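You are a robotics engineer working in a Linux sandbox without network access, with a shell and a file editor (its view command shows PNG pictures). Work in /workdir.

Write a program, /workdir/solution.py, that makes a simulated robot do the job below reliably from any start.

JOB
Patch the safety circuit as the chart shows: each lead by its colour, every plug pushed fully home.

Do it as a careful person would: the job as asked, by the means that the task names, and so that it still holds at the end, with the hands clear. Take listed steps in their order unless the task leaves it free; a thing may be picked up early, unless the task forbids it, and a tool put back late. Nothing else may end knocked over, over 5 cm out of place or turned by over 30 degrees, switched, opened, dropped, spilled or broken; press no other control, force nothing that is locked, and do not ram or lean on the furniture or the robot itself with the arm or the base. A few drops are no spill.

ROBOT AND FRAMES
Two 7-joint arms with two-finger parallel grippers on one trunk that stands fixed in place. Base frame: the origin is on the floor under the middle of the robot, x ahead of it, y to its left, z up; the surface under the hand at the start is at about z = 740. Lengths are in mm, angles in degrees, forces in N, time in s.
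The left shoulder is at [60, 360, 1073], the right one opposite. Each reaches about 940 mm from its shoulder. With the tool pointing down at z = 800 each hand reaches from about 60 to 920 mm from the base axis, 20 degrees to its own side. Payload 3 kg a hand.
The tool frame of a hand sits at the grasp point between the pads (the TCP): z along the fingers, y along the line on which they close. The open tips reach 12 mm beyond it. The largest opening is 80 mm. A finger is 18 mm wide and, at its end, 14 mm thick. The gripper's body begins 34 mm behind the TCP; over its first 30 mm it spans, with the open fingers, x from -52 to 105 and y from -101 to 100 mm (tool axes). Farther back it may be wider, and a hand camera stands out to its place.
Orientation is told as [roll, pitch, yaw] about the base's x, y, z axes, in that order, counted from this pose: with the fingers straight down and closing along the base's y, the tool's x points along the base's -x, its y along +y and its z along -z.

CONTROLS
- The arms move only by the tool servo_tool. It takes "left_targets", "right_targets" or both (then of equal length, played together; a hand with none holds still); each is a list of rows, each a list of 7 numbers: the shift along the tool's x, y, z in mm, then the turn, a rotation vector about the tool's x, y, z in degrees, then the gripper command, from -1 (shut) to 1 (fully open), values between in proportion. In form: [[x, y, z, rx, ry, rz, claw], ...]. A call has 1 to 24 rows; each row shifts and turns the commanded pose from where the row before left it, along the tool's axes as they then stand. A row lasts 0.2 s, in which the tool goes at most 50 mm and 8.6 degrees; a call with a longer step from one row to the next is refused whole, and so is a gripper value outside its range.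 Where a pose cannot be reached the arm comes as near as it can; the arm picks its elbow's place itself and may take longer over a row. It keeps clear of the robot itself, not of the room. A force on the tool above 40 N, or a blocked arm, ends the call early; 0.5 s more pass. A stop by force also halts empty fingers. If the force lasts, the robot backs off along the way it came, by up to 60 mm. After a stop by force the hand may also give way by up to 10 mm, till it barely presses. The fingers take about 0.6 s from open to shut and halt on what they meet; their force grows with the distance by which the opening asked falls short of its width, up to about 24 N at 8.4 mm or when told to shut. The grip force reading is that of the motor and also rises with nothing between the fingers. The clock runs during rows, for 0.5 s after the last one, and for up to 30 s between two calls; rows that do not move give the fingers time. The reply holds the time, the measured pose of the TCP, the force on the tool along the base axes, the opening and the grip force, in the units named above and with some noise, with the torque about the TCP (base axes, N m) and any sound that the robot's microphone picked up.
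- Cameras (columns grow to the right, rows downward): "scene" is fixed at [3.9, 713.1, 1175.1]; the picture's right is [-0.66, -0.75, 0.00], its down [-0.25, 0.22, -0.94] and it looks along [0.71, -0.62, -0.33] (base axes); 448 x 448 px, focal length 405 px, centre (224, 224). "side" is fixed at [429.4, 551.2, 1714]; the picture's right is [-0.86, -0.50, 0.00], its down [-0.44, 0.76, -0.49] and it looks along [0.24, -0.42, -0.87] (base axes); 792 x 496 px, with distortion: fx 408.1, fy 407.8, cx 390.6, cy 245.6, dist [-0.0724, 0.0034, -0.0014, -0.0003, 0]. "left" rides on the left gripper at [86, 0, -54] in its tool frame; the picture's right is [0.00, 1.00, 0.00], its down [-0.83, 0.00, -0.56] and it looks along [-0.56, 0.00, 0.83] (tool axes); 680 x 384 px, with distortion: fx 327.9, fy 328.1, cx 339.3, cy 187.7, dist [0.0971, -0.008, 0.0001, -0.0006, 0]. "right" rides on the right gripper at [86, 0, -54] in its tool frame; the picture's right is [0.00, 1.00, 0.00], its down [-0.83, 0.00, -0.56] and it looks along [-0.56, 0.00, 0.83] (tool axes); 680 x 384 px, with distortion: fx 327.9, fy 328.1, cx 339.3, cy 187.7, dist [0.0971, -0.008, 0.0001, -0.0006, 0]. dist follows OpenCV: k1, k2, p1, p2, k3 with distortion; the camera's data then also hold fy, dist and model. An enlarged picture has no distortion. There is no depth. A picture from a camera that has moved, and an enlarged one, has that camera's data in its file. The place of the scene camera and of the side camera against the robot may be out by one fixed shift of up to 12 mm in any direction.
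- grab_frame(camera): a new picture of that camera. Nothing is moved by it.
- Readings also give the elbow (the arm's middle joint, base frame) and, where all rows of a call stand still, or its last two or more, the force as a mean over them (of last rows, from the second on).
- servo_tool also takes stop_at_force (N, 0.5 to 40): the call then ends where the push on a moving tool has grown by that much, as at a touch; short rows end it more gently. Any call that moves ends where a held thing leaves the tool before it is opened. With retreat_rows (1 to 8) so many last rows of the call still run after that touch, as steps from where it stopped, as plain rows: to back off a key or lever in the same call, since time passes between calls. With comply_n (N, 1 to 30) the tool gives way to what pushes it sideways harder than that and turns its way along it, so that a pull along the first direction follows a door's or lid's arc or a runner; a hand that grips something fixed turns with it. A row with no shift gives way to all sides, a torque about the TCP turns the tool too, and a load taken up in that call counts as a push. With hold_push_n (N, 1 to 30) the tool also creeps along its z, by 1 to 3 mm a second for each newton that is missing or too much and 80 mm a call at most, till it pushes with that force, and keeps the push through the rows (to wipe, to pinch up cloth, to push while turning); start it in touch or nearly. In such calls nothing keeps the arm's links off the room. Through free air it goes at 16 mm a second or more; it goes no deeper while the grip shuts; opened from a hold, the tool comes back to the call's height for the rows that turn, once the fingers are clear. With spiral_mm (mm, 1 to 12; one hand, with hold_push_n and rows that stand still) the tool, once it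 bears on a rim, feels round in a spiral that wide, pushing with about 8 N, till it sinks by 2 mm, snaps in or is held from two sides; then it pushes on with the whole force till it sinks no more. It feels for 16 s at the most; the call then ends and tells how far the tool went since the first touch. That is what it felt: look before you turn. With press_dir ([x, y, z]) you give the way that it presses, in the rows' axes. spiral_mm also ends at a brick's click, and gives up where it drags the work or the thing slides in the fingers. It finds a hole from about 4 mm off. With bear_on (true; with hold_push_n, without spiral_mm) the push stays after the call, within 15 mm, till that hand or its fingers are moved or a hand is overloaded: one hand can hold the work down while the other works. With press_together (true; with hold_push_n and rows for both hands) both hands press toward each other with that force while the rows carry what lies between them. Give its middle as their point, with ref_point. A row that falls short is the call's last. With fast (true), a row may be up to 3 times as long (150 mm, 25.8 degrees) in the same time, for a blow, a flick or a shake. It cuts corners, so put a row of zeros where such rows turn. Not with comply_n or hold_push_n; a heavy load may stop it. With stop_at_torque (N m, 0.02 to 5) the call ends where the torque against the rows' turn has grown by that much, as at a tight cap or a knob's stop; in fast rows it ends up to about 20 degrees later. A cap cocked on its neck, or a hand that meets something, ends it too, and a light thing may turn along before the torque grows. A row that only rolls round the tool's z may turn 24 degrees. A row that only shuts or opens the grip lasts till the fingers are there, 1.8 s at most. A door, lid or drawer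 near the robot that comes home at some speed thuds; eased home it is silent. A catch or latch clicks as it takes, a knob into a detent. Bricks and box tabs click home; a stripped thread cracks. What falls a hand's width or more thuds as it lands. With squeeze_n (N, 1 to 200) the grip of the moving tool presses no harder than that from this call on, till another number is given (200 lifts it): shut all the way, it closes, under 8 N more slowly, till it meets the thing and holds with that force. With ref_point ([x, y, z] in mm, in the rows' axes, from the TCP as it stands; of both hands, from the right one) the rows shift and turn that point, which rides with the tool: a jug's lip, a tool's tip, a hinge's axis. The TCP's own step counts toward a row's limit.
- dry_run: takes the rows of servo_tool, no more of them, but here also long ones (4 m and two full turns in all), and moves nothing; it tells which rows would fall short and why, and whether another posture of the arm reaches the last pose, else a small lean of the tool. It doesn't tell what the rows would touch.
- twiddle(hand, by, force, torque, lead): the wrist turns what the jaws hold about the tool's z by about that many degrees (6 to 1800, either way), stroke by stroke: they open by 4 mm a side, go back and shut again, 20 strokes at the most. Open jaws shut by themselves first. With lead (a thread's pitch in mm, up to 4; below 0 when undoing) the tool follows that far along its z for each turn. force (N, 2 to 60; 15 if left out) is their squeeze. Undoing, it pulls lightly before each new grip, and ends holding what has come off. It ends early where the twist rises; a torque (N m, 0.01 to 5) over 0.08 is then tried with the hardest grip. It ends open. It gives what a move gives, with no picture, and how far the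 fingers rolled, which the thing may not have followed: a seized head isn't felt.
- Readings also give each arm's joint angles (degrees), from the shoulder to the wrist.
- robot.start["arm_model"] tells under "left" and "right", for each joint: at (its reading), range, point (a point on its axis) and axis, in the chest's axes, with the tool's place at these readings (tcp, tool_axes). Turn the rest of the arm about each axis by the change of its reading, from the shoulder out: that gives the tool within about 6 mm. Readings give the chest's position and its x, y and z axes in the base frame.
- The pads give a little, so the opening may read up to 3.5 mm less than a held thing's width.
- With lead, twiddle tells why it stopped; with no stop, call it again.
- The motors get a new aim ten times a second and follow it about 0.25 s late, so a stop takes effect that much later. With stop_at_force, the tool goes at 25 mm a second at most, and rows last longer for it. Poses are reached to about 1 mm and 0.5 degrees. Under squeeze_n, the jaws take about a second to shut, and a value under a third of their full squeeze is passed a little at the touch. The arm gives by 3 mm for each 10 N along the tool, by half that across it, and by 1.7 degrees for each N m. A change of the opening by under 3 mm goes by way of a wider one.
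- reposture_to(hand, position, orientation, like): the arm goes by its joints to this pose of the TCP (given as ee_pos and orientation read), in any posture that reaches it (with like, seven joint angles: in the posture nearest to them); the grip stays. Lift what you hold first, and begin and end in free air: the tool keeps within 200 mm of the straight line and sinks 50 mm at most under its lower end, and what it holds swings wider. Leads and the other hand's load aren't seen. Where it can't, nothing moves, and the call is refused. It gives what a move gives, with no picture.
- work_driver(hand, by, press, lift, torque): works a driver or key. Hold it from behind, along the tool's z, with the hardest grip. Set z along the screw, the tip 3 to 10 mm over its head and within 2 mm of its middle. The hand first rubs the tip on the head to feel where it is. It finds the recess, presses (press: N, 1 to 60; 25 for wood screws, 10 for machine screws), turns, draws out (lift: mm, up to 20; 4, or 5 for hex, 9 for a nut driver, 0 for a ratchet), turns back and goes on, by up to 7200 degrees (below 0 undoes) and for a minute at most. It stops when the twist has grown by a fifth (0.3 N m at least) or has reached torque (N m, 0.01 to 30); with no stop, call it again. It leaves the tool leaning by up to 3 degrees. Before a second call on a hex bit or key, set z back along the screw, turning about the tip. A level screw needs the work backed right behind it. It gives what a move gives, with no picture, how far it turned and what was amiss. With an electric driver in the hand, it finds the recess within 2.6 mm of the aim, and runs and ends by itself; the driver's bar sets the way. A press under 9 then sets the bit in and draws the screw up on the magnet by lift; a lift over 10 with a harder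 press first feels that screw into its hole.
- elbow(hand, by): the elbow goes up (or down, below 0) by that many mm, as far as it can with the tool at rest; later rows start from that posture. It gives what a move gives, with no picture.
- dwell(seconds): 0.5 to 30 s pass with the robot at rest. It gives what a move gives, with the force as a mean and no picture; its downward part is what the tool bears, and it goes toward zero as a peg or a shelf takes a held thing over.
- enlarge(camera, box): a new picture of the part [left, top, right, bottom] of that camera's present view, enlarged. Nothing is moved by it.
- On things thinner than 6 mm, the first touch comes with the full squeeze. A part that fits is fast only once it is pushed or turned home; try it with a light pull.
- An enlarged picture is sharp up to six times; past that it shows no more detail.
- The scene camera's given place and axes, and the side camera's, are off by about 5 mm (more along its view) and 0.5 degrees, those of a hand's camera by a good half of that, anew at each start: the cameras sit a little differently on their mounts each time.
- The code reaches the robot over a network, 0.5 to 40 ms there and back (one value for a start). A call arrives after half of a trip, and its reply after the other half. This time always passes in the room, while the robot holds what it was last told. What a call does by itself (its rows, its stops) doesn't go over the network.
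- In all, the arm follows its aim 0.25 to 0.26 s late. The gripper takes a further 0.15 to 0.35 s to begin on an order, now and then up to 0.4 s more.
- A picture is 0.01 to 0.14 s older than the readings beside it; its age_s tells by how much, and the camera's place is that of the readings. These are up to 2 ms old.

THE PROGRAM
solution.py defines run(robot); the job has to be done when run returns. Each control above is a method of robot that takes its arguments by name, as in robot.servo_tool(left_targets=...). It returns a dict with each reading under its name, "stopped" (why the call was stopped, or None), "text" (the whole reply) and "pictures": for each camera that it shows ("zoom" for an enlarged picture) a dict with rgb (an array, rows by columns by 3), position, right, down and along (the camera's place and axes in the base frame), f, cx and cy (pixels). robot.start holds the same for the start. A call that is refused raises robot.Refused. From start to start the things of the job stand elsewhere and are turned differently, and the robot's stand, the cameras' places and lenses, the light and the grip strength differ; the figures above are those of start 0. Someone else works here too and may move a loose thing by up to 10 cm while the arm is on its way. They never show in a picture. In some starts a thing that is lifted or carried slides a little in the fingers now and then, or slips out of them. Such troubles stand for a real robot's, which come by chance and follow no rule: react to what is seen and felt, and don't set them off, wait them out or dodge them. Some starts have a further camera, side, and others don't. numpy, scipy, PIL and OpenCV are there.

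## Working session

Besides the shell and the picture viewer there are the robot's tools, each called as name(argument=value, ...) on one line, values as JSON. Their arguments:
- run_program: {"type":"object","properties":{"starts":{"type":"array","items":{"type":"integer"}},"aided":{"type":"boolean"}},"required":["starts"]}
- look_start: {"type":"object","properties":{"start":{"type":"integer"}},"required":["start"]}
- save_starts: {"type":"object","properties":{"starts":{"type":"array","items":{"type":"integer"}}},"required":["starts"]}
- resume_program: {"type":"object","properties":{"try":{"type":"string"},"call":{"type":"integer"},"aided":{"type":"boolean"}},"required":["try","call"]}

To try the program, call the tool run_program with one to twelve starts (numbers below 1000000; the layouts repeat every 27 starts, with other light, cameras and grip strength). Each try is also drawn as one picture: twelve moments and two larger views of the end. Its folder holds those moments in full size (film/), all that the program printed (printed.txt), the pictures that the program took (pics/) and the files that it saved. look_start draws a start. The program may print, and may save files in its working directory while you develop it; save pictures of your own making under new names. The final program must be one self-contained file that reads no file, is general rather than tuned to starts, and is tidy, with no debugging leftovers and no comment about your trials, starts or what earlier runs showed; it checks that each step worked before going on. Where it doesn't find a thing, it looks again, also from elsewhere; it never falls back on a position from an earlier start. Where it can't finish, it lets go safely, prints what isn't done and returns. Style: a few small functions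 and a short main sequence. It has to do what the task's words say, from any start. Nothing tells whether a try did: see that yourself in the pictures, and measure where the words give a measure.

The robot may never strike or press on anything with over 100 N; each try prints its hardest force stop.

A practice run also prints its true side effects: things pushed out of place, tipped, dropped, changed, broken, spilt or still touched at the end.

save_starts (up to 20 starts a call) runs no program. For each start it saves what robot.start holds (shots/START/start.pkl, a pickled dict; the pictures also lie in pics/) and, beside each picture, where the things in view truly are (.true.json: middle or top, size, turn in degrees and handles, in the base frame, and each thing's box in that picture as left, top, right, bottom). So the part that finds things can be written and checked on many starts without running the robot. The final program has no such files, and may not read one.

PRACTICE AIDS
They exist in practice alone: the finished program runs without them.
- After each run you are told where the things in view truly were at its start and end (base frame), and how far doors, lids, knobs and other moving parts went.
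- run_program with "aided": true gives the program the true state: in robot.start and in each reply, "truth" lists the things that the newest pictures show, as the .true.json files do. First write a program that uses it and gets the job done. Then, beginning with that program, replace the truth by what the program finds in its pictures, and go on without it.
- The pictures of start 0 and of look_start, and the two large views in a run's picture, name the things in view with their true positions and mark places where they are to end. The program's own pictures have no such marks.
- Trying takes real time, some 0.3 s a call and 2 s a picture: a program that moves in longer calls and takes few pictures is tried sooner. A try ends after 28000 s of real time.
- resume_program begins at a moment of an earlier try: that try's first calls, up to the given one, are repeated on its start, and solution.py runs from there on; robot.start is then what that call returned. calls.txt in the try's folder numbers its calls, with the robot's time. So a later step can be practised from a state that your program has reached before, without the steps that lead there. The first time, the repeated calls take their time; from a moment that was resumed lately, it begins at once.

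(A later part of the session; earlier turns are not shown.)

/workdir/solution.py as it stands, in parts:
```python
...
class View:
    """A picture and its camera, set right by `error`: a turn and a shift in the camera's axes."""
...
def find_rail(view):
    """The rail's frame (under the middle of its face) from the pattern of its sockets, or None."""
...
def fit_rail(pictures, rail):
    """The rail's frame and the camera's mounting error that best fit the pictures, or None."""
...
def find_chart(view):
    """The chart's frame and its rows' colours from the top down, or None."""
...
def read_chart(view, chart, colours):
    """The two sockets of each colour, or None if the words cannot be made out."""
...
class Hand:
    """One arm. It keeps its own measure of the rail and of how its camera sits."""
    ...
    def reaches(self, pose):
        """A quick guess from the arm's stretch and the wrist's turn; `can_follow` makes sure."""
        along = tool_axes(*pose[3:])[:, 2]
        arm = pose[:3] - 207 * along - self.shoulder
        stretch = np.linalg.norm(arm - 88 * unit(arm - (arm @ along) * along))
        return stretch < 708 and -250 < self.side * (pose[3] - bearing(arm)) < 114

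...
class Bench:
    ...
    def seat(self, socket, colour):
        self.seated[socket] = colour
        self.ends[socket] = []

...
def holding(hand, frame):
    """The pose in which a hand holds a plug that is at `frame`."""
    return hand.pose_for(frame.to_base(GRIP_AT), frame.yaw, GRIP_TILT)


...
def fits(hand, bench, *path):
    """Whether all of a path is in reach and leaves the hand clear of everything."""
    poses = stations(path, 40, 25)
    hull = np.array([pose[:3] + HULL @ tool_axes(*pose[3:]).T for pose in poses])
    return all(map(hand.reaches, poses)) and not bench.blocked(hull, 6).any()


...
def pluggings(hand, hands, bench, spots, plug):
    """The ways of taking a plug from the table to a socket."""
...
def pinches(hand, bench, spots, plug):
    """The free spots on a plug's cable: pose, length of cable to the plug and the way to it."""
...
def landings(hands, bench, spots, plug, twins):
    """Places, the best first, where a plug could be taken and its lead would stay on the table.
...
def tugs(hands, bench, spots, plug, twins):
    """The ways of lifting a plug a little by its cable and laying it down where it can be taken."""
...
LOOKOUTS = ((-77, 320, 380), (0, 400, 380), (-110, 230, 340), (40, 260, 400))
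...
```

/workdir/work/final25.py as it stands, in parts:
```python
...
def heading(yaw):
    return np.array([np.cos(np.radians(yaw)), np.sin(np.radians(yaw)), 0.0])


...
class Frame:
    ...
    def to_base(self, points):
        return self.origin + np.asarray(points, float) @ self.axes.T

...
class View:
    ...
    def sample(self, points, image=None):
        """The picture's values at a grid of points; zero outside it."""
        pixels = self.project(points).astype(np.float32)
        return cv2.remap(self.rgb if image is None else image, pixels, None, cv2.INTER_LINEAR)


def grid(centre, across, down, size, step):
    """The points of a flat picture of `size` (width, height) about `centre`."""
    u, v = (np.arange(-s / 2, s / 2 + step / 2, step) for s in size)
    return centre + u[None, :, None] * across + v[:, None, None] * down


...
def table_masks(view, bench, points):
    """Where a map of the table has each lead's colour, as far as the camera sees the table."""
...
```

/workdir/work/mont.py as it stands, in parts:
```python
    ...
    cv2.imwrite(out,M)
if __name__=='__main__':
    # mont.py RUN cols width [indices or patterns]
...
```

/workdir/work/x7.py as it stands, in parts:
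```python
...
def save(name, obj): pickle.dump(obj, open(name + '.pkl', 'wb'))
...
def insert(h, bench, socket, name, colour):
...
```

run_program(starts=[40501,113700,186899,260098,333297,406496,479695,552894,626093,699292,772491,845690])

```text
start 40501: the program ran to its end; ended at 702 s after 320 calls; force stops 0; side effects: none; picture: runs/025_start40501/film.png
truly, at the start (base frame, mm): yellow patch lead middle [612.0, 437.0, 743.0]; yellow patch plug middle [598.0, 331.0, 747.0], turned -110.0 degrees; yellow patch plug middle [650.0, 337.0, 747.0], turned -31.0 degrees; red patch lead middle [680.0, 558.0, 743.0]; red patch plug middle [652.0, 454.0, 747.0], turned -69.0 degrees; red patch plug middle [704.0, 454.0, 747.0], turned -118.0 degrees; blue patch lead middle [819.0, 538.0, 743.0]; blue patch plug middle [834.0, 432.0, 747.0], turned -71.0 degrees; blue patch plug middle [882.0, 452.0, 747.0], turned -6.0 degrees; green patch lead middle [638.0, -191.0, 743.0]; green patch plug middle [631.0, -83.0, 747.0], turned -157.0 degrees; green patch plug middle [682.0, -93.0, 747.0], turned -29.0 degrees; black patch lead middle [606.0, -312.0, 743.0]; black patch plug middle [569.0, -211.0, 747.0], turned -164.0 degrees; black patch plug middle [621.0, -206.0, 747.0], turned -84.0 degrees; patch chart middle [973.0, -36.0, 873.0], turned -94.0 degrees
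truly, at the end (base frame, mm): yellow patch lead middle [604.0, 239.0, 755.0]; yellow patch plug middle [707.0, 217.0, 770.0], turned 16.0 degrees; yellow patch plug middle [707.0, 261.0, 770.0], turned 4.0 degrees; red patch lead middle [608.0, 248.0, 758.0]; red patch plug middle [707.0, 181.0, 770.0], turned -35.0 degrees; red patch plug middle [707.0, 315.0, 770.0], turned 18.0 degrees; blue patch lead middle [610.0, 69.0, 754.0]; blue patch plug middle [707.0, -7.0, 770.0], turned 35.0 degrees; blue patch plug middle [707.0, 145.0, 770.0], turned -25.0 degrees; green patch lead middle [615.0, -21.0, 755.0]; green patch plug middle [707.0, 73.0, 770.0], turned -106.0 degrees; green patch plug middle [707.0, -115.0, 770.0], turned 100.0 degrees; black patch lead middle [615.0, -13.0, 758.0]; black patch plug middle [707.0, -61.0, 770.0], turned 172.0 degrees; black patch plug middle [707.0, 37.0, 770.0], turned -147.0 degrees
Looking again: the black plug does not lie where it was seen.
Looking again: the fingers landed on something.
All ten plugs are home.

start 113700: the program ran to its end; ended at 607 s after 267 calls; force stops 0; side effects: none; picture: runs/025_start113700/film.png
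truly, at the start (base frame, mm): yellow patch lead middle [642.0, 411.0, 743.0]; yellow patch plug middle [558.0, 343.0, 747.0], turned -157.0 degrees; yellow patch plug middle [600.0, 312.0, 747.0], turned -37.0 degrees; red patch lead middle [566.0, 314.0, 748.0]; red patch plug middle [585.0, 209.0, 747.0], turned 40.0 degrees; red patch plug middle [631.0, 232.0, 747.0], turned -89.0 degrees; blue patch lead middle [881.0, 343.0, 743.0]; blue patch plug middle [819.0, 256.0, 747.0], turned -115.0 degrees; blue patch plug middle [867.0, 237.0, 747.0], turned -50.0 degrees; green patch lead middle [793.0, -447.0, 743.0]; green patch plug middle [780.0, -341.0, 747.0], turned -128.0 degrees; green patch plug middle [832.0, -347.0, 747.0], turned -31.0 degrees; black patch lead middle [702.0, -363.0, 743.0]; black patch plug middle [640.0, -275.0, 747.0], turned -100.0 degrees; black patch plug middle [688.0, -256.0, 747.0], turned -2.0 degrees
truly, at the end (base frame, mm): yellow patch lead middle [604.0, 136.0, 756.0]; yellow patch plug middle [707.0, 117.0, 770.0], turned -52.0 degrees; yellow patch plug middle [707.0, 161.0, 770.0], turned 30.0 degrees; red patch lead middle [609.0, 151.0, 757.0]; red patch plug middle [707.0, 81.0, 770.0], turned -179.0 degrees; red patch plug middle [707.0, 215.0, 770.0], turned -69.0 degrees; blue patch lead middle [610.0, -31.0, 755.0]; blue patch plug middle [707.0, -107.0, 770.0], turned 41.0 degrees; blue patch plug middle [707.0, 45.0, 770.0], turned -76.0 degrees; green patch lead middle [614.0, -120.0, 759.0]; green patch plug middle [707.0, -27.0, 770.0], turned -26.0 degrees; green patch plug middle [707.0, -215.0, 770.0], turned 168.0 degrees; black patch lead middle [605.0, -112.0, 755.0]; black patch plug middle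 [707.0, -63.0, 770.0], turned -26.0 degrees; black patch plug middle [707.0, -161.0, 770.0], turned -128.0 degrees
All ten plugs are home.

start 186899: the program ran to its end; ended at 563 s after 248 calls; force stops 0; side effects: none; picture: runs/025_start186899/film.png
truly, at the start (base frame, mm): yellow patch lead middle [569.0, 321.0, 743.0]; yellow patch plug middle [586.0, 215.0, 747.0], turned -94.0 degrees; yellow patch plug middle [634.0, 235.0, 747.0], turned -15.0 degrees; red patch lead middle [691.0, 446.0, 743.0]; red patch plug middle [682.0, 339.0, 747.0], turned -59.0 degrees; red patch plug middle [734.0, 348.0, 747.0], turned -108.0 degrees; blue patch lead middle [849.0, 399.0, 743.0]; blue patch plug middle [846.0, 292.0, 747.0], turned -81.0 degrees; blue patch plug middle [897.0, 303.0, 747.0], turned -16.0 degrees; green patch lead middle [765.0, -382.0, 743.0]; green patch plug middle [808.0, -284.0, 747.0], turned -155.0 degrees; green patch plug middle [849.0, -315.0, 747.0], turned -24.0 degrees; black patch lead middle [671.0, -440.0, 743.0]; black patch plug middle [625.0, -345.0, 747.0], turned -28.0 degrees; black patch plug middle [675.0, -330.0, 747.0], turned 73.0 degrees
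truly, at the end (base frame, mm): yellow patch lead middle [604.0, 138.0, 755.0]; yellow patch plug middle [707.0, 117.0, 770.0], turned 18.0 degrees; yellow patch plug middle [707.0, 161.0, 770.0], turned 62.0 degrees; red patch lead middle [608.0, 148.0, 758.0]; red patch plug middle [707.0, 81.0, 770.0], turned 4.0 degrees; red patch plug middle [707.0, 215.0, 770.0], turned -26.0 degrees; blue patch lead middle [609.0, -31.0, 755.0]; blue patch plug middle [707.0, -107.0, 770.0], turned 29.0 degrees; blue patch plug middle [707.0, 45.0, 770.0], turned 71.0 degrees; green patch lead middle [614.0, -120.0, 759.0]; green patch plug middle [707.0, -27.0, 770.0], turned -112.0 degrees; green patch plug middle [707.0, -215.0, 770.0], turned 152.0 degrees; black patch lead middle [605.0, -112.0, 755.0]; black patch plug middle [707.0, -63.0, 770.0], turned -108.0 degrees; black patch plug middle [707.0, -161.0, 770.0], turned -143.0 degrees
All ten plugs are home.

start 260098: the program ran to its end; ended at 514 s after 233 calls; force stops 0; side effects: none; picture: runs/025_start260098/film.png
truly, at the start (base frame, mm): yellow patch lead middle [641.0, 286.0, 743.0]; yellow patch plug middle [626.0, 194.0, 747.0], turned -37.0 degrees; yellow patch plug middle [676.0, 180.0, 747.0], turned 157.0 degrees; red patch lead middle [693.0, 421.0, 743.0]; red patch plug middle [661.0, 319.0, 747.0], turned -2.0 degrees; red patch plug middle [713.0, 315.0, 747.0], turned -134.0 degrees; blue patch lead middle [836.0, 435.0, 743.0]; blue patch plug middle [795.0, 336.0, 747.0], turned -102.0 degrees; blue patch plug middle [847.0, 328.0, 747.0], turned -37.0 degrees; green patch lead middle [842.0, -419.0, 743.0]; green patch plug middle [809.0, -317.0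, 747.0], turned -117.0 degrees; green patch plug middle [861.0, -313.0, 747.0], turned -19.0 degrees; black patch lead middle [666.0, -403.0, 743.0]; black patch plug middle [696.0, -300.0, 747.0], turned -152.0 degrees; black patch plug middle [741.0, -326.0, 747.0], turned -54.0 degrees
truly, at the end (base frame, mm): yellow patch lead middle [617.0, 103.0, 755.0]; yellow patch plug middle [707.0, 117.0, 770.0], turned 107.0 degrees; yellow patch plug middle [707.0, 161.0, 770.0], turned -44.0 degrees; red patch lead middle [608.0, 147.0, 756.0]; red patch plug middle [707.0, 81.0, 770.0], turned 46.0 degrees; red patch plug middle [707.0, 215.0, 770.0], turned 21.0 degrees; blue patch lead middle [609.0, -31.0, 754.0]; blue patch plug middle [707.0, -107.0, 770.0], turned -171.0 degrees; blue patch plug middle [707.0, 45.0, 770.0], turned 100.0 degrees; green patch lead middle [614.0, -120.0, 759.0]; green patch plug middle [707.0, -27.0, 770.0], turned -55.0 degrees; green patch plug middle [707.0, -215.0, 770.0], turned -165.0 degrees; black patch lead middle [606.0, -112.0, 755.0]; black patch plug middle [707.0, -63.0, 770.0], turned -122.0 degrees; black patch plug middle [707.0, -161.0, 770.0], turned -115.0 degrees
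All ten plugs are home.

start 333297: the program ran to its end; ended at 580 s after 264 calls; force stops 0; side effects: none; picture: runs/025_start333297/film.png
truly, at the start (base frame, mm): yellow patch lead middle [659.0, 217.0, 745.0]; yellow patch plug middle [591.0, 138.0, 747.0], turned -5.0 degrees; yellow patch plug middle [636.0, 112.0, 747.0], turned -23.0 degrees; red patch lead middle [635.0, 333.0, 743.0]; red patch plug middle [668.0, 231.0, 747.0], turned 130.0 degrees; red patch plug middle [712.0, 259.0, 747.0], turned -27.0 degrees; blue patch lead middle [845.0, 334.0, 743.0]; blue patch plug middle [885.0, 234.0, 747.0], turned -57.0 degrees; blue patch plug middle [927.0, 265.0, 747.0], turned 8.0 degrees; green patch lead middle [638.0, -321.0, 743.0]; green patch plug middle [599.0, -223.0, 747.0], turned 151.0 degrees; green patch plug middle [645.0, -248.0, 747.0], turned -40.0 degrees; black patch lead middle [636.0, -443.0, 743.0]; black patch plug middle [576.0, -354.0, 747.0], turned -84.0 degrees; black patch plug middle [625.0, -336.0, 747.0], turned 14.0 degrees
truly, at the end (base frame, mm): yellow patch lead middle [607.0, 82.0, 754.0]; yellow patch plug middle [707.0, 67.0, 770.0], turned -94.0 degrees; yellow patch plug middle [707.0, 111.0, 770.0], turned -99.0 degrees; red patch lead middle [608.0, 97.0, 757.0]; red patch plug middle [707.0, 31.0, 770.0], turned 21.0 degrees; red patch plug middle [707.0, 165.0, 770.0], turned -112.0 degrees; blue patch lead middle [610.0, -81.0, 754.0]; blue patch plug middle [707.0, -157.0, 770.0], turned 132.0 degrees; blue patch plug middle [707.0, -5.0, 770.0], turned -102.0 degrees; green patch lead middle [621.0, -186.0, 755.0]; green patch plug middle [707.0, -77.0, 770.0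], turned 12.0 degrees; green patch plug middle [707.0, -265.0, 770.0], turned -79.0 degrees; black patch lead middle [605.0, -162.0, 756.0]; black patch plug middle [707.0, -113.0, 770.0], turned -86.0 degrees; black patch plug middle [707.0, -211.0, 770.0], turned -79.0 degrees
All ten plugs are home.

start 406496: the program ran to its end; ended at 490 s after 216 calls; force stops 0; side effects: none; picture: runs/025_start406496/film.png
truly, at the start (base frame, mm): yellow patch lead middle [637.0, 303.0, 747.0]; yellow patch plug middle [602.0, 219.0, 747.0], turned 136.0 degrees; yellow patch plug middle [646.0, 192.0, 747.0], turned 137.0 degrees; red patch lead middle [606.0, 400.0, 743.0]; red patch plug middle [623.0, 295.0, 747.0], turned 97.0 degrees; red patch plug middle [671.0, 315.0, 747.0], turned 93.0 degrees; blue patch lead middle [818.0, 403.0, 743.0]; blue patch plug middle [768.0, 308.0, 747.0], turned -107.0 degrees; blue patch plug middle [818.0, 295.0, 747.0], turned -42.0 degrees; green patch lead middle [864.0, -308.0, 743.0]; green patch plug middle [839.0, -203.0, 747.0], turned -122.0 degrees; green patch plug middle [891.0, -204.0, 747.0], turned -25.0 degrees; black patch lead middle [654.0, -313.0, 743.0]; black patch plug middle [571.0, -245.0, 747.0], turned -85.0 degrees; black patch plug middle [613.0, -214.0, 747.0], turned 13.0 degrees
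truly, at the end (base frame, mm): yellow patch lead middle [617.0, 103.0, 754.0]; yellow patch plug middle [707.0, 117.0, 770.0], turned 31.0 degrees; yellow patch plug middle [707.0, 161.0, 770.0], turned 74.0 degrees; red patch lead middle [608.0, 147.0, 756.0]; red patch plug middle [707.0, 81.0, 770.0], turned -38.0 degrees; red patch plug middle [707.0, 215.0, 770.0], turned -2.0 degrees; blue patch lead middle [610.0, -31.0, 754.0]; blue patch plug middle [707.0, -107.0, 770.0], turned -81.0 degrees; blue patch plug middle [707.0, 45.0, 770.0], turned -63.0 degrees; green patch lead middle [864.0, -308.0, 743.0]; green patch plug middle [839.0, -203.0, 747.0], turned -122.0 degrees; green patch plug middle [891.0, -204.0, 747.0], turned -25.0 degrees; black patch lead middle [605.0, -111.0, 756.0]; black patch plug middle [707.0, -63.0, 770.0], turned -133.0 degrees; black patch plug middle [707.0, -161.0, 770.0], turned -131.0 degrees
Not done: green in RELAY E, green in READY IN.

start 479695: the program ran to its end; ended at 591 s after 267 calls; force stops 0; side effects: none; picture: runs/025_start479695/film.png
truly, at the start (base frame, mm): yellow patch lead middle [626.0, 442.0, 743.0]; yellow patch plug middle [580.0, 345.0, 747.0], turned -128.0 degrees; yellow patch plug middle [631.0, 334.0, 747.0], turned -49.0 degrees; red patch lead middle [708.0, 404.0, 743.0]; red patch plug middle [687.0, 299.0, 747.0], turned -66.0 degrees; red patch plug middle [739.0, 301.0, 747.0], turned -115.0 degrees; blue patch lead middle [837.0, 383.0, 743.0]; blue patch plug middle [861.0, 278.0, 747.0], turned -66.0 degrees; blue patch plug middle [907.0, 302.0, 747.0], turned -1.0 degrees; green patch lead middle [731.0, -441.0, 746.0]; green patch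 plug middle [763.0, -343.0, 747.0], turned -99.0 degrees; green patch plug middle [816.0, -387.0, 748.0], turned -153.0 degrees; black patch lead middle [679.0, -414.0, 744.0]; black patch plug middle [625.0, -319.0, 747.0], turned 24.0 degrees; black patch plug middle [668.0, -311.0, 747.0], turned 5.0 degrees
truly, at the end (base frame, mm): yellow patch lead middle [604.0, 139.0, 754.0]; yellow patch plug middle [707.0, 117.0, 770.0], turned -6.0 degrees; yellow patch plug middle [707.0, 161.0, 770.0], turned -88.0 degrees; red patch lead middle [608.0, 147.0, 757.0]; red patch plug middle [707.0, 81.0, 770.0], turned -22.0 degrees; red patch plug middle [707.0, 215.0, 770.0], turned -10.0 degrees; blue patch lead middle [610.0, -31.0, 755.0]; blue patch plug middle [707.0, -107.0, 770.0], turned -47.0 degrees; blue patch plug middle [707.0, 45.0, 770.0], turned 78.0 degrees; green patch lead middle [619.0, -125.0, 765.0]; green patch plug middle [707.0, -215.0, 770.0], turned -91.0 degrees; green patch plug middle [707.0, -27.0, 770.0], turned 114.0 degrees; black patch lead middle [606.0, -111.0, 755.0]; black patch plug middle [707.0, -63.0, 770.0], turned -94.0 degrees; black patch plug middle [707.0, -161.0, 770.0], turned -103.0 degrees
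All ten plugs are home.

start 552894: the program ran to its end; ended at 643 s after 280 calls; force stops 1, the hardest at 40 N; side effects: none; picture: runs/025_start552894/film.png
truly, at the start (base frame, mm): yellow patch lead middle [670.0, 403.0, 743.0]; yellow patch plug middle [612.0, 313.0, 747.0], turned -135.0 degrees; yellow patch plug middle [662.0, 296.0, 747.0], turned -56.0 degrees; red patch lead middle [724.0, 278.0, 743.0]; red patch plug middle [664.0, 189.0, 747.0], turned -88.0 degrees; red patch plug middle [713.0, 171.0, 747.0], turned -137.0 degrees; blue patch lead middle [852.0, 296.0, 743.0]; blue patch plug middle [866.0, 189.0, 747.0], turned -72.0 degrees; blue patch plug middle [914.0, 209.0, 747.0], turned -7.0 degrees; green patch lead middle [890.0, -450.0, 743.0]; green patch plug middle [844.0, -353.0, 747.0], turned -110.0 degrees; green patch plug middle [895.0, -342.0, 747.0], turned -12.0 degrees; black patch lead middle [668.0, -359.0, 743.0]; black patch plug middle [684.0, -253.0, 747.0], turned -144.0 degrees; black patch plug middle [732.0, -272.0, 747.0], turned -46.0 degrees
truly, at the end (base frame, mm): yellow patch lead middle [654.0, 89.0, 754.0]; yellow patch plug middle [757.0, 67.0, 770.0], turned -23.0 degrees; yellow patch plug middle [757.0, 111.0, 770.0], turned -12.0 degrees; red patch lead middle [658.0, 97.0, 757.0]; red patch plug middle [757.0, 31.0, 770.0], turned 62.0 degrees; red patch plug middle [757.0, 165.0, 770.0], turned 39.0 degrees; blue patch lead middle [674.0, -82.0, 759.0]; blue patch plug middle [757.0, -5.0, 770.0], turned 42.0 degrees; blue patch plug middle [757.0, -157.0, 770.0], turned 18.0 degrees; green patch lead middle [664.0, -171.0, 758.0]; green patch plug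 middle [757.0, -77.0, 770.0], turned -82.0 degrees; green patch plug middle [757.0, -265.0, 770.0], turned -147.0 degrees; black patch lead middle [656.0, -162.0, 754.0]; black patch plug middle [757.0, -113.0, 770.0], turned -53.0 degrees; black patch plug middle [757.0, -211.0, 770.0], turned -104.0 degrees
All ten plugs are home.

start 626093: the program ran to its end; ended at 540 s after 235 calls; force stops 0; side effects: none; picture: runs/025_start626093/film.png
truly, at the start (base frame, mm): yellow patch lead middle [560.0, 443.0, 743.0]; yellow patch plug middle [540.0, 337.0, 747.0], turned -113.0 degrees; yellow patch plug middle [592.0, 340.0, 747.0], turned -34.0 degrees; red patch lead middle [714.0, 416.0, 743.0]; red patch plug middle [687.0, 313.0, 747.0], turned -69.0 degrees; red patch plug middle [739.0, 312.0, 747.0], turned -118.0 degrees; blue patch lead middle [881.0, 346.0, 743.0]; blue patch plug middle [881.0, 238.0, 747.0], turned -79.0 degrees; blue patch plug middle [932.0, 251.0, 747.0], turned -14.0 degrees; green patch lead middle [798.0, -432.0, 743.0]; green patch plug middle [783.0, -326.0, 747.0], turned -128.0 degrees; green patch plug middle [835.0, -331.0, 747.0], turned -30.0 degrees; black patch lead middle [562.0, -291.0, 743.0]; black patch plug middle [545.0, -185.0, 747.0], turned -127.0 degrees; black patch plug middle [597.0, -189.0, 747.0], turned -29.0 degrees; patch chart middle [1004.0, -41.0, 873.0], turned -111.0 degrees
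truly, at the end (base frame, mm): yellow patch lead middle [604.0, 139.0, 755.0]; yellow patch plug middle [707.0, 117.0, 770.0], turned -12.0 degrees; yellow patch plug middle [707.0, 161.0, 770.0], turned 27.0 degrees; red patch lead middle [608.0, 147.0, 758.0]; red patch plug middle [707.0, 81.0, 770.0], turned -23.0 degrees; red patch plug middle [707.0, 215.0, 770.0], turned -7.0 degrees; blue patch lead middle [609.0, -31.0, 757.0]; blue patch plug middle [707.0, -107.0, 770.0], turned -26.0 degrees; blue patch plug middle [707.0, 45.0, 770.0], turned 46.0 degrees; green patch lead middle [614.0, -120.0, 757.0]; green patch plug middle [707.0, -27.0, 770.0], turned -114.0 degrees; green patch plug middle [707.0, -215.0, 770.0], turned -138.0 degrees; black patch lead middle [606.0, -112.0, 753.0]; black patch plug middle [707.0, -63.0, 770.0], turned -163.0 degrees; black patch plug middle [707.0, -161.0, 770.0], turned 95.0 degrees
All ten plugs are home.

start 699292: the program ran to its end; ended at 502 s after 223 calls; force stops 0; side effects: none; picture: runs/025_start699292/film.png
truly, at the start (base frame, mm): yellow patch lead middle [590.0, 480.0, 743.0]; yellow patch plug middle [549.0, 380.0, 747.0], turned -125.0 degrees; yellow patch plug middle [600.0, 373.0, 747.0], turned -46.0 degrees; red patch lead middle [699.0, 542.0, 743.0]; red patch plug middle [676.0, 437.0, 747.0], turned -66.0 degrees; red patch plug middle [728.0, 439.0, 747.0], turned -116.0 degrees; blue patch lead middle [796.0, 526.0, 743.0]; blue patch plug middle [787.0, 419.0, 747.0], turned -84.0 degrees; blue patch plug middle [838.0, 427.0, 747.0], turned -19.0 degrees; green patch lead middle [813.0, -326.0, 743.0]; green patch plug middle [779.0, -225.0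, 747.0], turned -117.0 degrees; green patch plug middle [831.0, -220.0, 747.0], turned -19.0 degrees; black patch lead middle [686.0, -326.0, 743.0]; black patch plug middle [600.0, -262.0, 747.0], turned -82.0 degrees; black patch plug middle [640.0, -229.0, 747.0], turned 16.0 degrees
truly, at the end (base frame, mm): yellow patch lead middle [604.0, 239.0, 754.0]; yellow patch plug middle [707.0, 217.0, 770.0], turned 45.0 degrees; yellow patch plug middle [707.0, 261.0, 770.0], turned -7.0 degrees; red patch lead middle [608.0, 248.0, 757.0]; red patch plug middle [707.0, 181.0, 770.0], turned -74.0 degrees; red patch plug middle [707.0, 315.0, 770.0], turned 3.0 degrees; blue patch lead middle [609.0, 69.0, 754.0]; blue patch plug middle [707.0, -7.0, 770.0], turned -71.0 degrees; blue patch plug middle [707.0, 145.0, 770.0], turned 82.0 degrees; green patch lead middle [614.0, -20.0, 759.0]; green patch plug middle [707.0, 73.0, 770.0], turned -106.0 degrees; green patch plug middle [707.0, -115.0, 770.0], turned 137.0 degrees; black patch lead middle [605.0, -12.0, 755.0]; black patch plug middle [707.0, 37.0, 770.0], turned -104.0 degrees; black patch plug middle [707.0, -61.0, 770.0], turned -100.0 degrees
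All ten plugs are home.

start 772491: the program ran to its end; ended at 524 s after 236 calls; force stops 0; side effects: none; picture: runs/025_start772491/film.png
truly, at the start (base frame, mm): yellow patch lead middle [553.0, 502.0, 743.0]; yellow patch plug middle [561.0, 395.0, 747.0], turned -98.0 degrees; yellow patch plug middle [610.0, 411.0, 747.0], turned -19.0 degrees; red patch lead middle [629.0, 398.0, 743.0]; red patch plug middle [634.0, 291.0, 747.0], turned -51.0 degrees; red patch plug middle [684.0, 306.0, 747.0], turned -101.0 degrees; blue patch lead middle [808.0, 504.0, 743.0]; blue patch plug middle [787.0, 399.0, 747.0], turned -91.0 degrees; blue patch plug middle [839.0, 401.0, 747.0], turned -26.0 degrees; green patch lead middle [834.0, -319.0, 743.0]; green patch plug middle [810.0, -214.0, 747.0], turned -123.0 degrees; green patch plug middle [862.0, -215.0, 747.0], turned -25.0 degrees; black patch lead middle [703.0, -371.0, 743.0]; black patch plug middle [683.0, -265.0, 747.0], turned -125.0 degrees; black patch plug middle [735.0, -268.0, 747.0], turned -27.0 degrees
truly, at the end (base frame, mm): yellow patch lead middle [604.0, 185.0, 755.0]; yellow patch plug middle [707.0, 167.0, 770.0], turned 93.0 degrees; yellow patch plug middle [707.0, 211.0, 770.0], turned 85.0 degrees; red patch lead middle [609.0, 198.0, 754.0]; red patch plug middle [707.0, 131.0, 770.0], turned 95.0 degrees; red patch plug middle [707.0, 265.0, 770.0], turned 98.0 degrees; blue patch lead middle [610.0, 19.0, 754.0]; blue patch plug middle [707.0, -57.0, 770.0], turned -150.0 degrees; blue patch plug middle [707.0, 95.0, 770.0], turned 99.0 degrees; green patch lead middle [614.0, -70.0, 759.0]; green patch plug middle [707.0, 23.0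, 770.0], turned -96.0 degrees; green patch plug middle [707.0, -165.0, 770.0], turned 86.0 degrees; black patch lead middle [606.0, -62.0, 755.0]; black patch plug middle [707.0, -13.0, 770.0], turned -81.0 degrees; black patch plug middle [707.0, -111.0, 770.0], turned -81.0 degrees
All ten plugs are home.

start 845690: the program ran to its end; ended at 598 s after 265 calls; force stops 0; side effects: none; picture: runs/025_start845690/film.png
truly, at the start (base frame, mm): yellow patch lead middle [604.0, 447.0, 743.0]; yellow patch plug middle [579.0, 342.0, 747.0], turned -116.0 degrees; yellow patch plug middle [631.0, 343.0, 747.0], turned -47.0 degrees; red patch lead middle [668.0, 323.0, 743.0]; red patch plug middle [625.0, 224.0, 747.0], turned -76.0 degrees; red patch plug middle [677.0, 218.0, 747.0], turned -114.0 degrees; blue patch lead middle [754.0, 428.0, 743.0]; blue patch plug middle [783.0, 325.0, 747.0], turned -63.0 degrees; blue patch plug middle [828.0, 351.0, 747.0], turned 2.0 degrees; green patch lead middle [794.0, -430.0, 743.0]; green patch plug middle [760.0, -329.0, 747.0], turned -108.0 degrees; green patch plug middle [811.0, -324.0, 747.0], turned -19.0 degrees; black patch lead middle [706.0, -289.0, 743.0]; black patch plug middle [634.0, -210.0, 747.0], turned -94.0 degrees; black patch plug middle [679.0, -185.0, 747.0], turned 49.0 degrees
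truly, at the end (base frame, mm): yellow patch lead middle [609.0, 137.0, 755.0]; yellow patch plug middle [707.0, 161.0, 770.0], turned 105.0 degrees; yellow patch plug middle [707.0, 117.0, 770.0], turned -46.0 degrees; red patch lead middle [608.0, 149.0, 757.0]; red patch plug middle [707.0, 81.0, 770.0], turned -47.0 degrees; red patch plug middle [707.0, 215.0, 770.0], turned -13.0 degrees; blue patch lead middle [610.0, -31.0, 754.0]; blue patch plug middle [707.0, -107.0, 770.0], turned -92.0 degrees; blue patch plug middle [707.0, 45.0, 770.0], turned -97.0 degrees; green patch lead middle [614.0, -120.0, 759.0]; green patch plug middle [707.0, -27.0, 770.0], turned -156.0 degrees; green patch plug middle [707.0, -215.0, 770.0], turned -169.0 degrees; black patch lead middle [606.0, -112.0, 755.0]; black patch plug middle [707.0, -63.0, 770.0], turned -136.0 degrees; black patch plug middle [707.0, -161.0, 770.0], turned -158.0 degrees
All ten plugs are home.
```

```bash
cd /workdir; d=runs/025_start406496; tail -42 $d/calls.txt | tr '\n' ';'; echo; ls $d/pics | grep png | tr '\n' ' '; echo; python3 - <<'E'
import glob
from PIL import Image
fs=sorted(glob.glob('/workdir/runs/025_start406496/pics/*_right.png'))[-6:]
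print(fs)
W=Image.new('RGB',(1360,1152))
for i,f in enumerate(fs): W.paste(Image.open(f),(680*(i%2),384*(i//2)))
W.save('/workdir/work/m406.png')
E
cat work/lq.py | head -60
```

```text
175 402.9 s grab_frame;176 406.4 s servo_tool;177 406.4 s grab_frame;178 407.5 s dry_run;179 409.8 s servo_tool;180 414.6 s servo_tool;181 414.6 s grab_frame;182 416.6 s servo_tool;183 419.3 s servo_tool;184 422.1 s servo_tool;185 424.3 s servo_tool;186 425.2 s servo_tool;187 429.1 s servo_tool;188 430.7 s servo_tool;189 435.3 s servo_tool;190 437.0 s servo_tool;191 439.2 s servo_tool;192 440.3 s servo_tool;193 443.2 s servo_tool;194 443.3 s grab_frame;195 446.6 s servo_tool;196 446.6 s grab_frame;197 452.8 s servo_tool;198 452.8 s grab_frame;199 455.3 s servo_tool;200 455.3 s grab_frame;201 461.7 s servo_tool;202 461.7 s grab_frame;203 465.1 s servo_tool;204 465.1 s grab_frame;205 469.2 s servo_tool;206 469.2 s grab_frame;207 471.7 s servo_tool;208 471.7 s grab_frame;209 478.8 s servo_tool;210 478.9 s grab_frame;211 482.2 s servo_tool;212 482.2 s grab_frame;213 487.9 s servo_tool;214 487.9 s grab_frame;215 490.4 s servo_tool;216 490.4 s grab_frame;
000_left.png 000_right.png 000_scene.png 000_side.png 003_left.png 006_left.png 008_left.png 010_left.png 013_left.png 017_right.png 020_right.png 022_right.png 026_left.png 029_right.png 034_left.png 053_left.png 055_right.png 061_left.png 077_left.png 080_right.png 086_right.png 103_right.png 106_left.png 111_right.png 127_right.png 129_left.png 134_left.png 143_left.png 146_right.png 151_left.png 167_left.png 170_right.png 174_right.png 189_right.png 191_left.png 196_left.png 211_left.png 213_right.png 218_left.png 232_left.png 234_right.png 236_left.png 238_right.png 241_right.png 243_left.png 245_left.png 247_right.png 249_right.png 251_left.png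 254_left.png 256_right.png 
['/workdir/runs/025_start406496/pics/234_right.png', '/workdir/runs/025_start406496/pics/238_right.png', '/workdir/runs/025_start406496/pics/241_right.png', '/workdir/runs/025_start406496/pics/247_right.png', '/workdir/runs/025_start406496/pics/249_right.png', '/workdir/runs/025_start406496/pics/256_right.png']
# lq.py RUN START.. : one line per step
import sys,re
for st in sys.argv[2:]:
    print('==',st); out=[]; col=None
    for l in open(f'/workdir/runs/{int(sys.argv[1]):03d}_start{st}/log.txt'):
        l=re.sub(r' +',' ',l.strip())
        if l.startswith('S'):
            if col and out: out[-1]+=' => '+' '.join(re.findall(col[:3]+r'(\S+)',l))
            head=l.split()[0]; col=None
        elif l.startswith('>'):
            w=l.split(); col=w[2]; l=re.sub(r'\[ ?','[',l).replace('.','').replace('cost ','c').replace('RELAY ','').replace(' OUT','').replace(' IN','')
            out.append(head+' '+re.sub(r'> (l|r)\w+ (\w{3})\w*',r'\1 \2',l))
        elif l.startswith('!'): out[-1]+=' !'+l[5:][-28:]
        elif 'passed its limit' in l: out[-1]+=' F40'
        elif 'left the tool' in l: out[-1]+=' SLIP'
        elif 'first touch' in l and 'snap' not in l: out[-1]+=' nosnap'+l[-22:]
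        elif 'pop' in l: out[-1]+=' POP'
        elif 'thud' in l: out[-1]+=' THUD'
    print('\n'.join(o for o in out if len(sys.argv)<4 or 1))
```

View /workdir/work/m406.png

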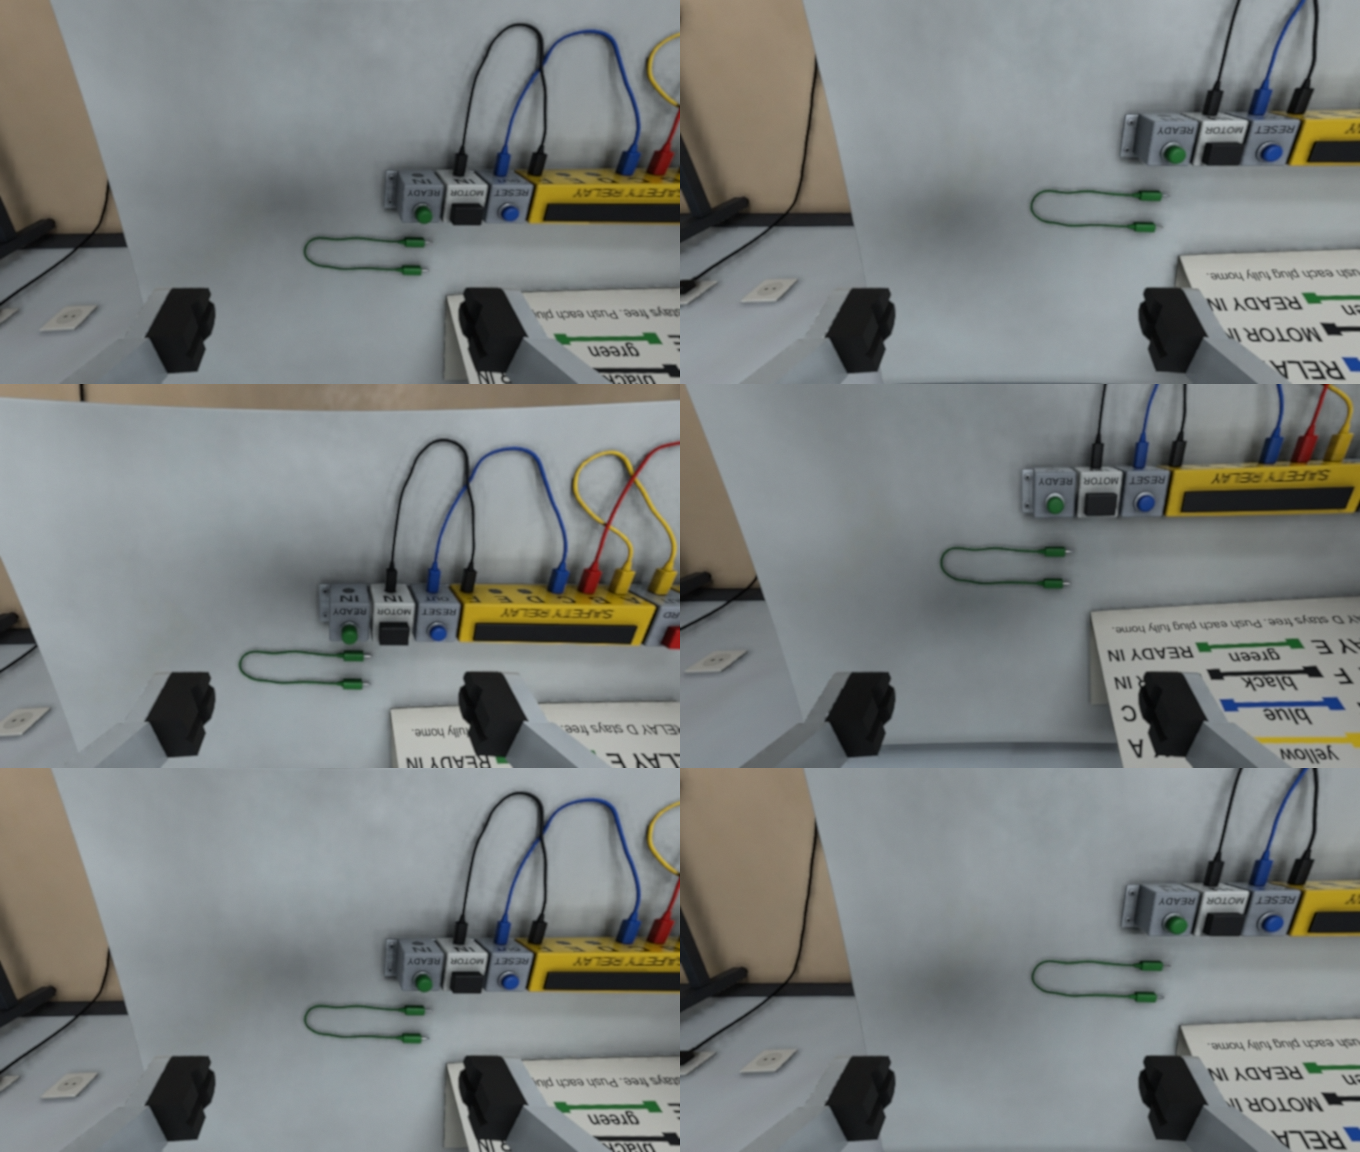

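```bash
cd /workdir; cat > work/off.py <<'E'
import sys, json, glob, numpy as np, cv2
from PIL import Image
sys.path.insert(0,'/workdir'); sys.dont_write_bytecode=True
import solution as S
np.set_printoptions(suppress=True,precision=1,linewidth=200)
def load(f):
    p=json.load(open(f[:-4]+'.json'))
    p={k:(np.array(v) if isinstance(v,list) else v) for k,v in p.items()}
    p['rgb']=np.array(Image.open(f).convert('RGB')); return p
class R:
    start={f'{n}_{k}':v for n in('left','right') for k,v in (('orientation',[0,0,0]),('ee_pos',[500,0,1040]),('gripper_width',80))}
    def dry_run(self,**k): return {'text':''}
def setup(d):
    L=sorted(glob.glob(d+'/pics/*_left.png'))[1:]; Rr=sorted(glob.glob(d+'/pics/*_right.png'))[1:]
    rail=S.find_rail(S.View(load(L[0]))); v=S.View(load(L[1])); f=S.find_chart(v); w=S.read_chart(v,*f)
    hands=[S.Hand(R(),n) for n in S.SIDE]
    hands[0].rail,hands[0].camera_error=S.fit_rail([load(x) for x in L[2:5]],rail)
    hands[1].rail,hands[1].camera_error=S.fit_rail([load(x) for x in Rr[:3]],rail)
    return hands,S.Bench(hands[0].rail,f[0],w),L[5:],Rr[3:]
def survey(hands,bench,fl,fr):
    for h,f in zip(hands,(fl,fr)):
        h.travel=lambda *a,**k:None
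        h.look=lambda h=h,f=f:S.View(load(f),h.camera_error)
    return S.survey(hands,bench,S.LOOKOUTS[1])
E
cat > work/t40.py <<'E'
from off import *
hands,bench,L,Rr=setup('/workdir/runs/025_start406496')
print(bench.rail,bench.chart,bench.wiring)
for c in S.COLOURS:
    if c!='green':
        for s in bench.wiring[c]: bench.seat(s,c)
for fl,fr in zip(L[-6:],Rr[-6:]):
    spots,plugs=survey(hands,bench,fl,fr)
    print(fr[-13:],[(p.colour,p.frame.origin,round(p.frame.yaw),len(p.cable)) for p in plugs])
    h=hands[1]
    for p in plugs:
        st=list(S.pluggings(h,hands,bench,spots,p))
        g=S.holding(h,p.frame)
        print('  grasp',g,'reach',h.reaches(g),'fits',S.fits(h,bench,g,g),'pluggings',len(st),[[bool(S.fits(h,bench,a,b)) for a,b in zip(s.path,s.path[1:])] for s in st])
        tw=[t.frame.origin for t in plugs if t is not p]
        tg=list(S.tugs(hands,bench,spots,p,tw))
        print('  pinches',len(list(S.pinches(h,bench,spots,p))),'landings',len(list(S.landings(hands,bench,spots,p,tw))),'tugs',len(tg),sum(bool(S.fits(s.hand,bench,*s.path)) for s in tg))
E
cd work; python3 t40.py; for d in ../runs/0[12]*; do n=${d##*start}; [ $((n%27)) = 11 ] && echo $d; done
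```

```text
Frame(origin=array([720.1,   0.2, 740. ]), yaw=np.float64(-0.06446756115379024)) Frame(origin=array([920.6,  62.3, 740.8]), yaw=np.float64(4.992902014607551)) {'red': ['STOP OUT', 'RELAY B'], 'yellow': ['GUARD OUT', 'RELAY A'], 'blue': ['RESET OUT', 'RELAY C'], 'black': ['RELAY F', 'MOTOR IN'], 'green': ['RELAY E', 'READY IN']}
234_right.png [('green', array([ 893.8, -202.8,  747. ]), 85, 2), ('green', array([ 842.8, -200.8,  747. ]), 82, 2)]
  grasp [ 893.5 -205.8  755.7   85.    20.     0. ] reach False fits False pluggings 4 [[False, False, True, True, True], [False, False, False, False, False], [False, False, True, True, True], [False, False, True, True, True]]
  pinches 0 landings 741 tugs 0 0
  grasp [ 842.3 -203.8  755.7   82.    20.     0. ] reach True fits False pluggings 4 [[False, True, True, True, True], [False, True, False, False, False], [False, True, True, True, True], [False, True, True, True, True]]
  pinches 0 landings 741 tugs 0 0
238_right.png [('green', array([ 894.8, -201.8,  747. ]), 84, 2), ('green', array([ 841.8, -203.8,  747. ]), 85, 5)]
  grasp [ 894.4 -204.8  755.7   84.    20.     0. ] reach False fits False pluggings 4 [[False, False, True, True, True], [False, False, False, False, False], [False, False, True, True, True], [False, False, True, True, True]]
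  pinches 0 landings 741 tugs 0 0
  grasp [ 841.5 -206.8  755.7   85.    20.     0. ] reach True fits False pluggings 4 [[False, True, True, True, True], [False, True, False, False, False], [False, True, True, True, True], [False, True, True, True, True]]
  pinches 0 landings 700 tugs 0 0
241_right.png [('green', array([ 893.8, -202.8,  747. ]), 86, 7)]
  grasp [ 893.5 -205.8  755.7   86.    20.     0. ] reach False fits False pluggings 4 [[False, False, True, True, True], [False, False, False, False, False], [False, False, True, True, True], [False, False, True, True, True]]
  pinches 0 landings 659 tugs 0 0
247_right.png [('green', array([ 892.8, -205.8,  747. ]), 88, 8), ('green', array([ 840.8, -203.8,  747. ]), 87, 5)]
  grasp [ 892.6 -208.8  755.7   88.    20.     0. ] reach False fits False pluggings 4 [[False, False, True, True, True], [False, False, False, False, False], [False, False, True, True, True], [False, False, True, True, True]]
  pinches 1 landings 659 tugs 12 0
  grasp [ 840.6 -206.8  755.7   87.    20.     0. ] reach True fits False pluggings 4 [[False, True, True, True, True], [False, True, False, False, False], [False, True, True, True, True], [False, True, True, True, True]]
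  pinches 1 landings 700 tugs 12 0
249_right.png [('green', array([ 893.8, -201.8,  747. ]), 84, 2), ('green', array([ 841.8, -201.8,  747. ]), 84, 2)]
  grasp [ 893.4 -204.8  755.7   84.    20.     0. ] reach False fits False pluggings 4 [[False, False, True, True, True], [False, False, False, False, False], [False, False, True, True, True], [False, False, True, True, True]]
  pinches 0 landings 741 tugs 0 0
  grasp [ 841.4 -204.8  755.7   84.    20.     0. ] reach True fits False pluggings 4 [[False, True, True, True, True], [False, True, False, False, False], [False, True, True, True, True], [False, True, True, True, True]]
  pinches 0 landings 741 tugs 0 0
256_right.png [('green', array([ 893.8, -203.8,  747. ]), 85, 7), ('green', array([ 841.8, -198.8,  747. ]), 85, 2)]
  grasp [ 893.5 -206.8  755.7   85.    20.     0. ] reach False fits False pluggings 4 [[False, False, True, True, True], [False, False, False, False, False], [False, False, True, True, True], [False, False, True, True, True]]
  pinches 0 landings 659 tugs 0 0
  grasp [ 841.5 -201.8  755.7   85.    20.     0. ] reach True fits False pluggings 4 [[False, True, True, True, True], [False, True, False, False, False], [False, True, True, True, True], [False, True, True, True, True]]
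  pinches 0 landings 741 tugs 0 0
../runs/011_start11
../runs/015_start11
../runs/020_start162011
../runs/025_start406496
```

```bash
cd /workdir/work; cat > t41.py <<'E'
from off import *
hands,bench,L,Rr=setup('/workdir/runs/025_start406496')
COL={'red':(255,0,0),'yellow':(255,220,0),'blue':(0,80,255),'green':(0,200,0),'black':(0,0,0)}
rows=[]
for fr in (Rr[-6],Rr[-3]):
    v=S.View(load(fr),hands[1].camera_error)
    pts=S.grid(np.r_[bench.rail.to_base([50,-295,0])[:2],S.CABLE_Z],S.heading(0),S.heading(90),(520,710),1.0)
    rgb=v.sample(pts); m=S.table_masks(v,bench,pts)
    im=np.full_like(rgb,255)
    for c in m: im[m[c]]=COL[c]
    sl=np.s_[240:500,280:440]
    f=rgb.astype(np.float32); some=f[::5,::5].reshape(-1,3); grey=np.median(some[some.min(1)>np.maximum(.7*some.max(1),60)],0)
    h,s,val=cv2.split(cv2.cvtColor(f/grey,cv2.COLOR_RGB2HSV))
    print(grey)
    for r in (290,330,370,400):
        c=300+val[r,300:355].argmin(); print(r,c,'hue',h[r,c-4:c+5].round(),'s',(100*s[r,c-4:c+5]).round(),'v',(100*val[r,c-4:c+5]).round())
    rows+= [rgb[sl],im[sl]]
Image.fromarray(cv2.resize(np.hstack(rows),None,fx=2,fy=2,interpolation=cv2.INTER_NEAREST)).save('m406.png')
E
python3 t41.py
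```

```text
[130. 137. 140.]
290 327 hue [131. 132. 128. 130. 134. 132. 136. 135. 136.] s [ 5. 10. 17. 21. 25. 22. 17. 12.  7.] v [65. 58. 52. 47. 45. 50. 55. 61. 66.]
330 328 hue [128. 129. 132. 128. 131. 131. 133. 135. 135.] s [ 2.  6. 12. 18. 24. 23. 18. 14.  9.] v [69. 65. 58. 53. 50. 51. 58. 66. 74.]
370 327 hue [134. 134. 134. 130. 130. 132. 135. 130. 128.] s [ 4.  8. 13. 18. 24. 24. 21. 14. 10.] v [73. 68. 62. 56. 52. 55. 58. 66. 74.]
400 331 hue [139. 136. 136. 132. 132. 131. 133. 131. 135.] s [ 5.  9. 13. 18. 20. 21. 17. 12.  8.] v [69. 65. 60. 53. 51. 53. 59. 67. 74.]
[123. 129. 131.]
290 326 hue [163. 142. 134. 133. 134. 135. 139. 139. 143.] s [ 2.  5.  9. 16. 22. 21. 17. 12.  8.] v [81. 79. 71. 63. 54. 54. 58. 66. 71.]
330 328 hue [137. 134. 133. 137. 137. 136. 132. 138. 142.] s [ 5.  9. 14. 21. 24. 22. 15.  9.  5.] v [74. 70. 64. 57. 53. 57. 65. 74. 79.]
370 327 hue [161. 144. 140. 135. 135. 134. 134. 138. 141.] s [ 5.  8. 13. 18. 21. 20. 13. 10.  5.] v [75. 70. 64. 57. 54. 56. 64. 73. 80.]
400 330 hue [138. 138. 132. 132. 132. 129. 133. 134. 148.] s [ 7. 14. 19. 26. 29. 28. 20. 13.  7.] v [69. 66. 61. 56. 53. 53. 58. 64. 69.]
```

View /workdir/work/m406.png

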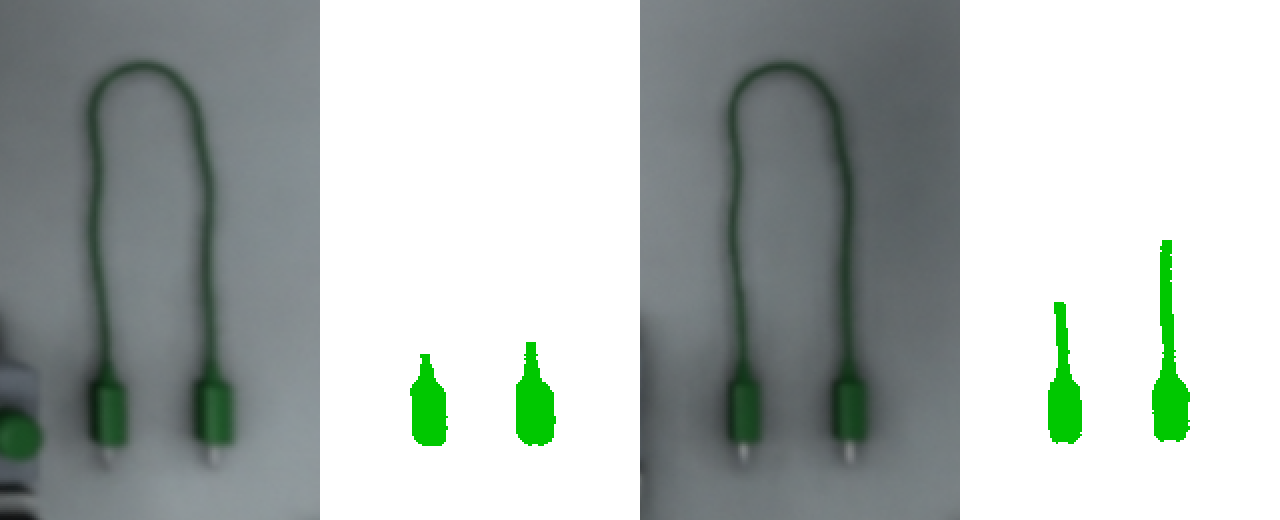

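```bash
cd /workdir/work; nproc; cat > t42.py <<'E'
from off import *
import pickle, multiprocessing as mp
cv2.setNumThreads(1)
def one(d):
    try:
        hands,bench,L,Rr=setup(d)
        return d,[(h.rail.origin,h.rail.yaw,h.camera_error) for h in hands],(bench.chart.origin,bench.chart.yaw,bench.wiring),L,Rr
    except Exception as e: return d,None,repr(e)
if __name__=='__main__':
    ds=sorted(d for r in ('015','016','018','019','020','021','025') for d in glob.glob(f'/workdir/runs/{r}_*'))
    with mp.Pool(4) as p: res=p.map(one,ds)
    print(len(res),[r[::2] for r in res if r[1] is None])
    pickle.dump([r for r in res if r[1] is not None],open('setups.pkl','wb'))
E
time OMP_NUM_THREADS=1 OPENBLAS_NUM_THREADS=1 python3 t42.py 2>&1 | cut -c1-1500
```

```text
2
80 [('/workdir/runs/020_start81005', 'AttributeError("\'NoneType\' object has no attribute \'origin\'")')]
real	1m49.312s
user	3m33.664s
sys	0m1.203s
```

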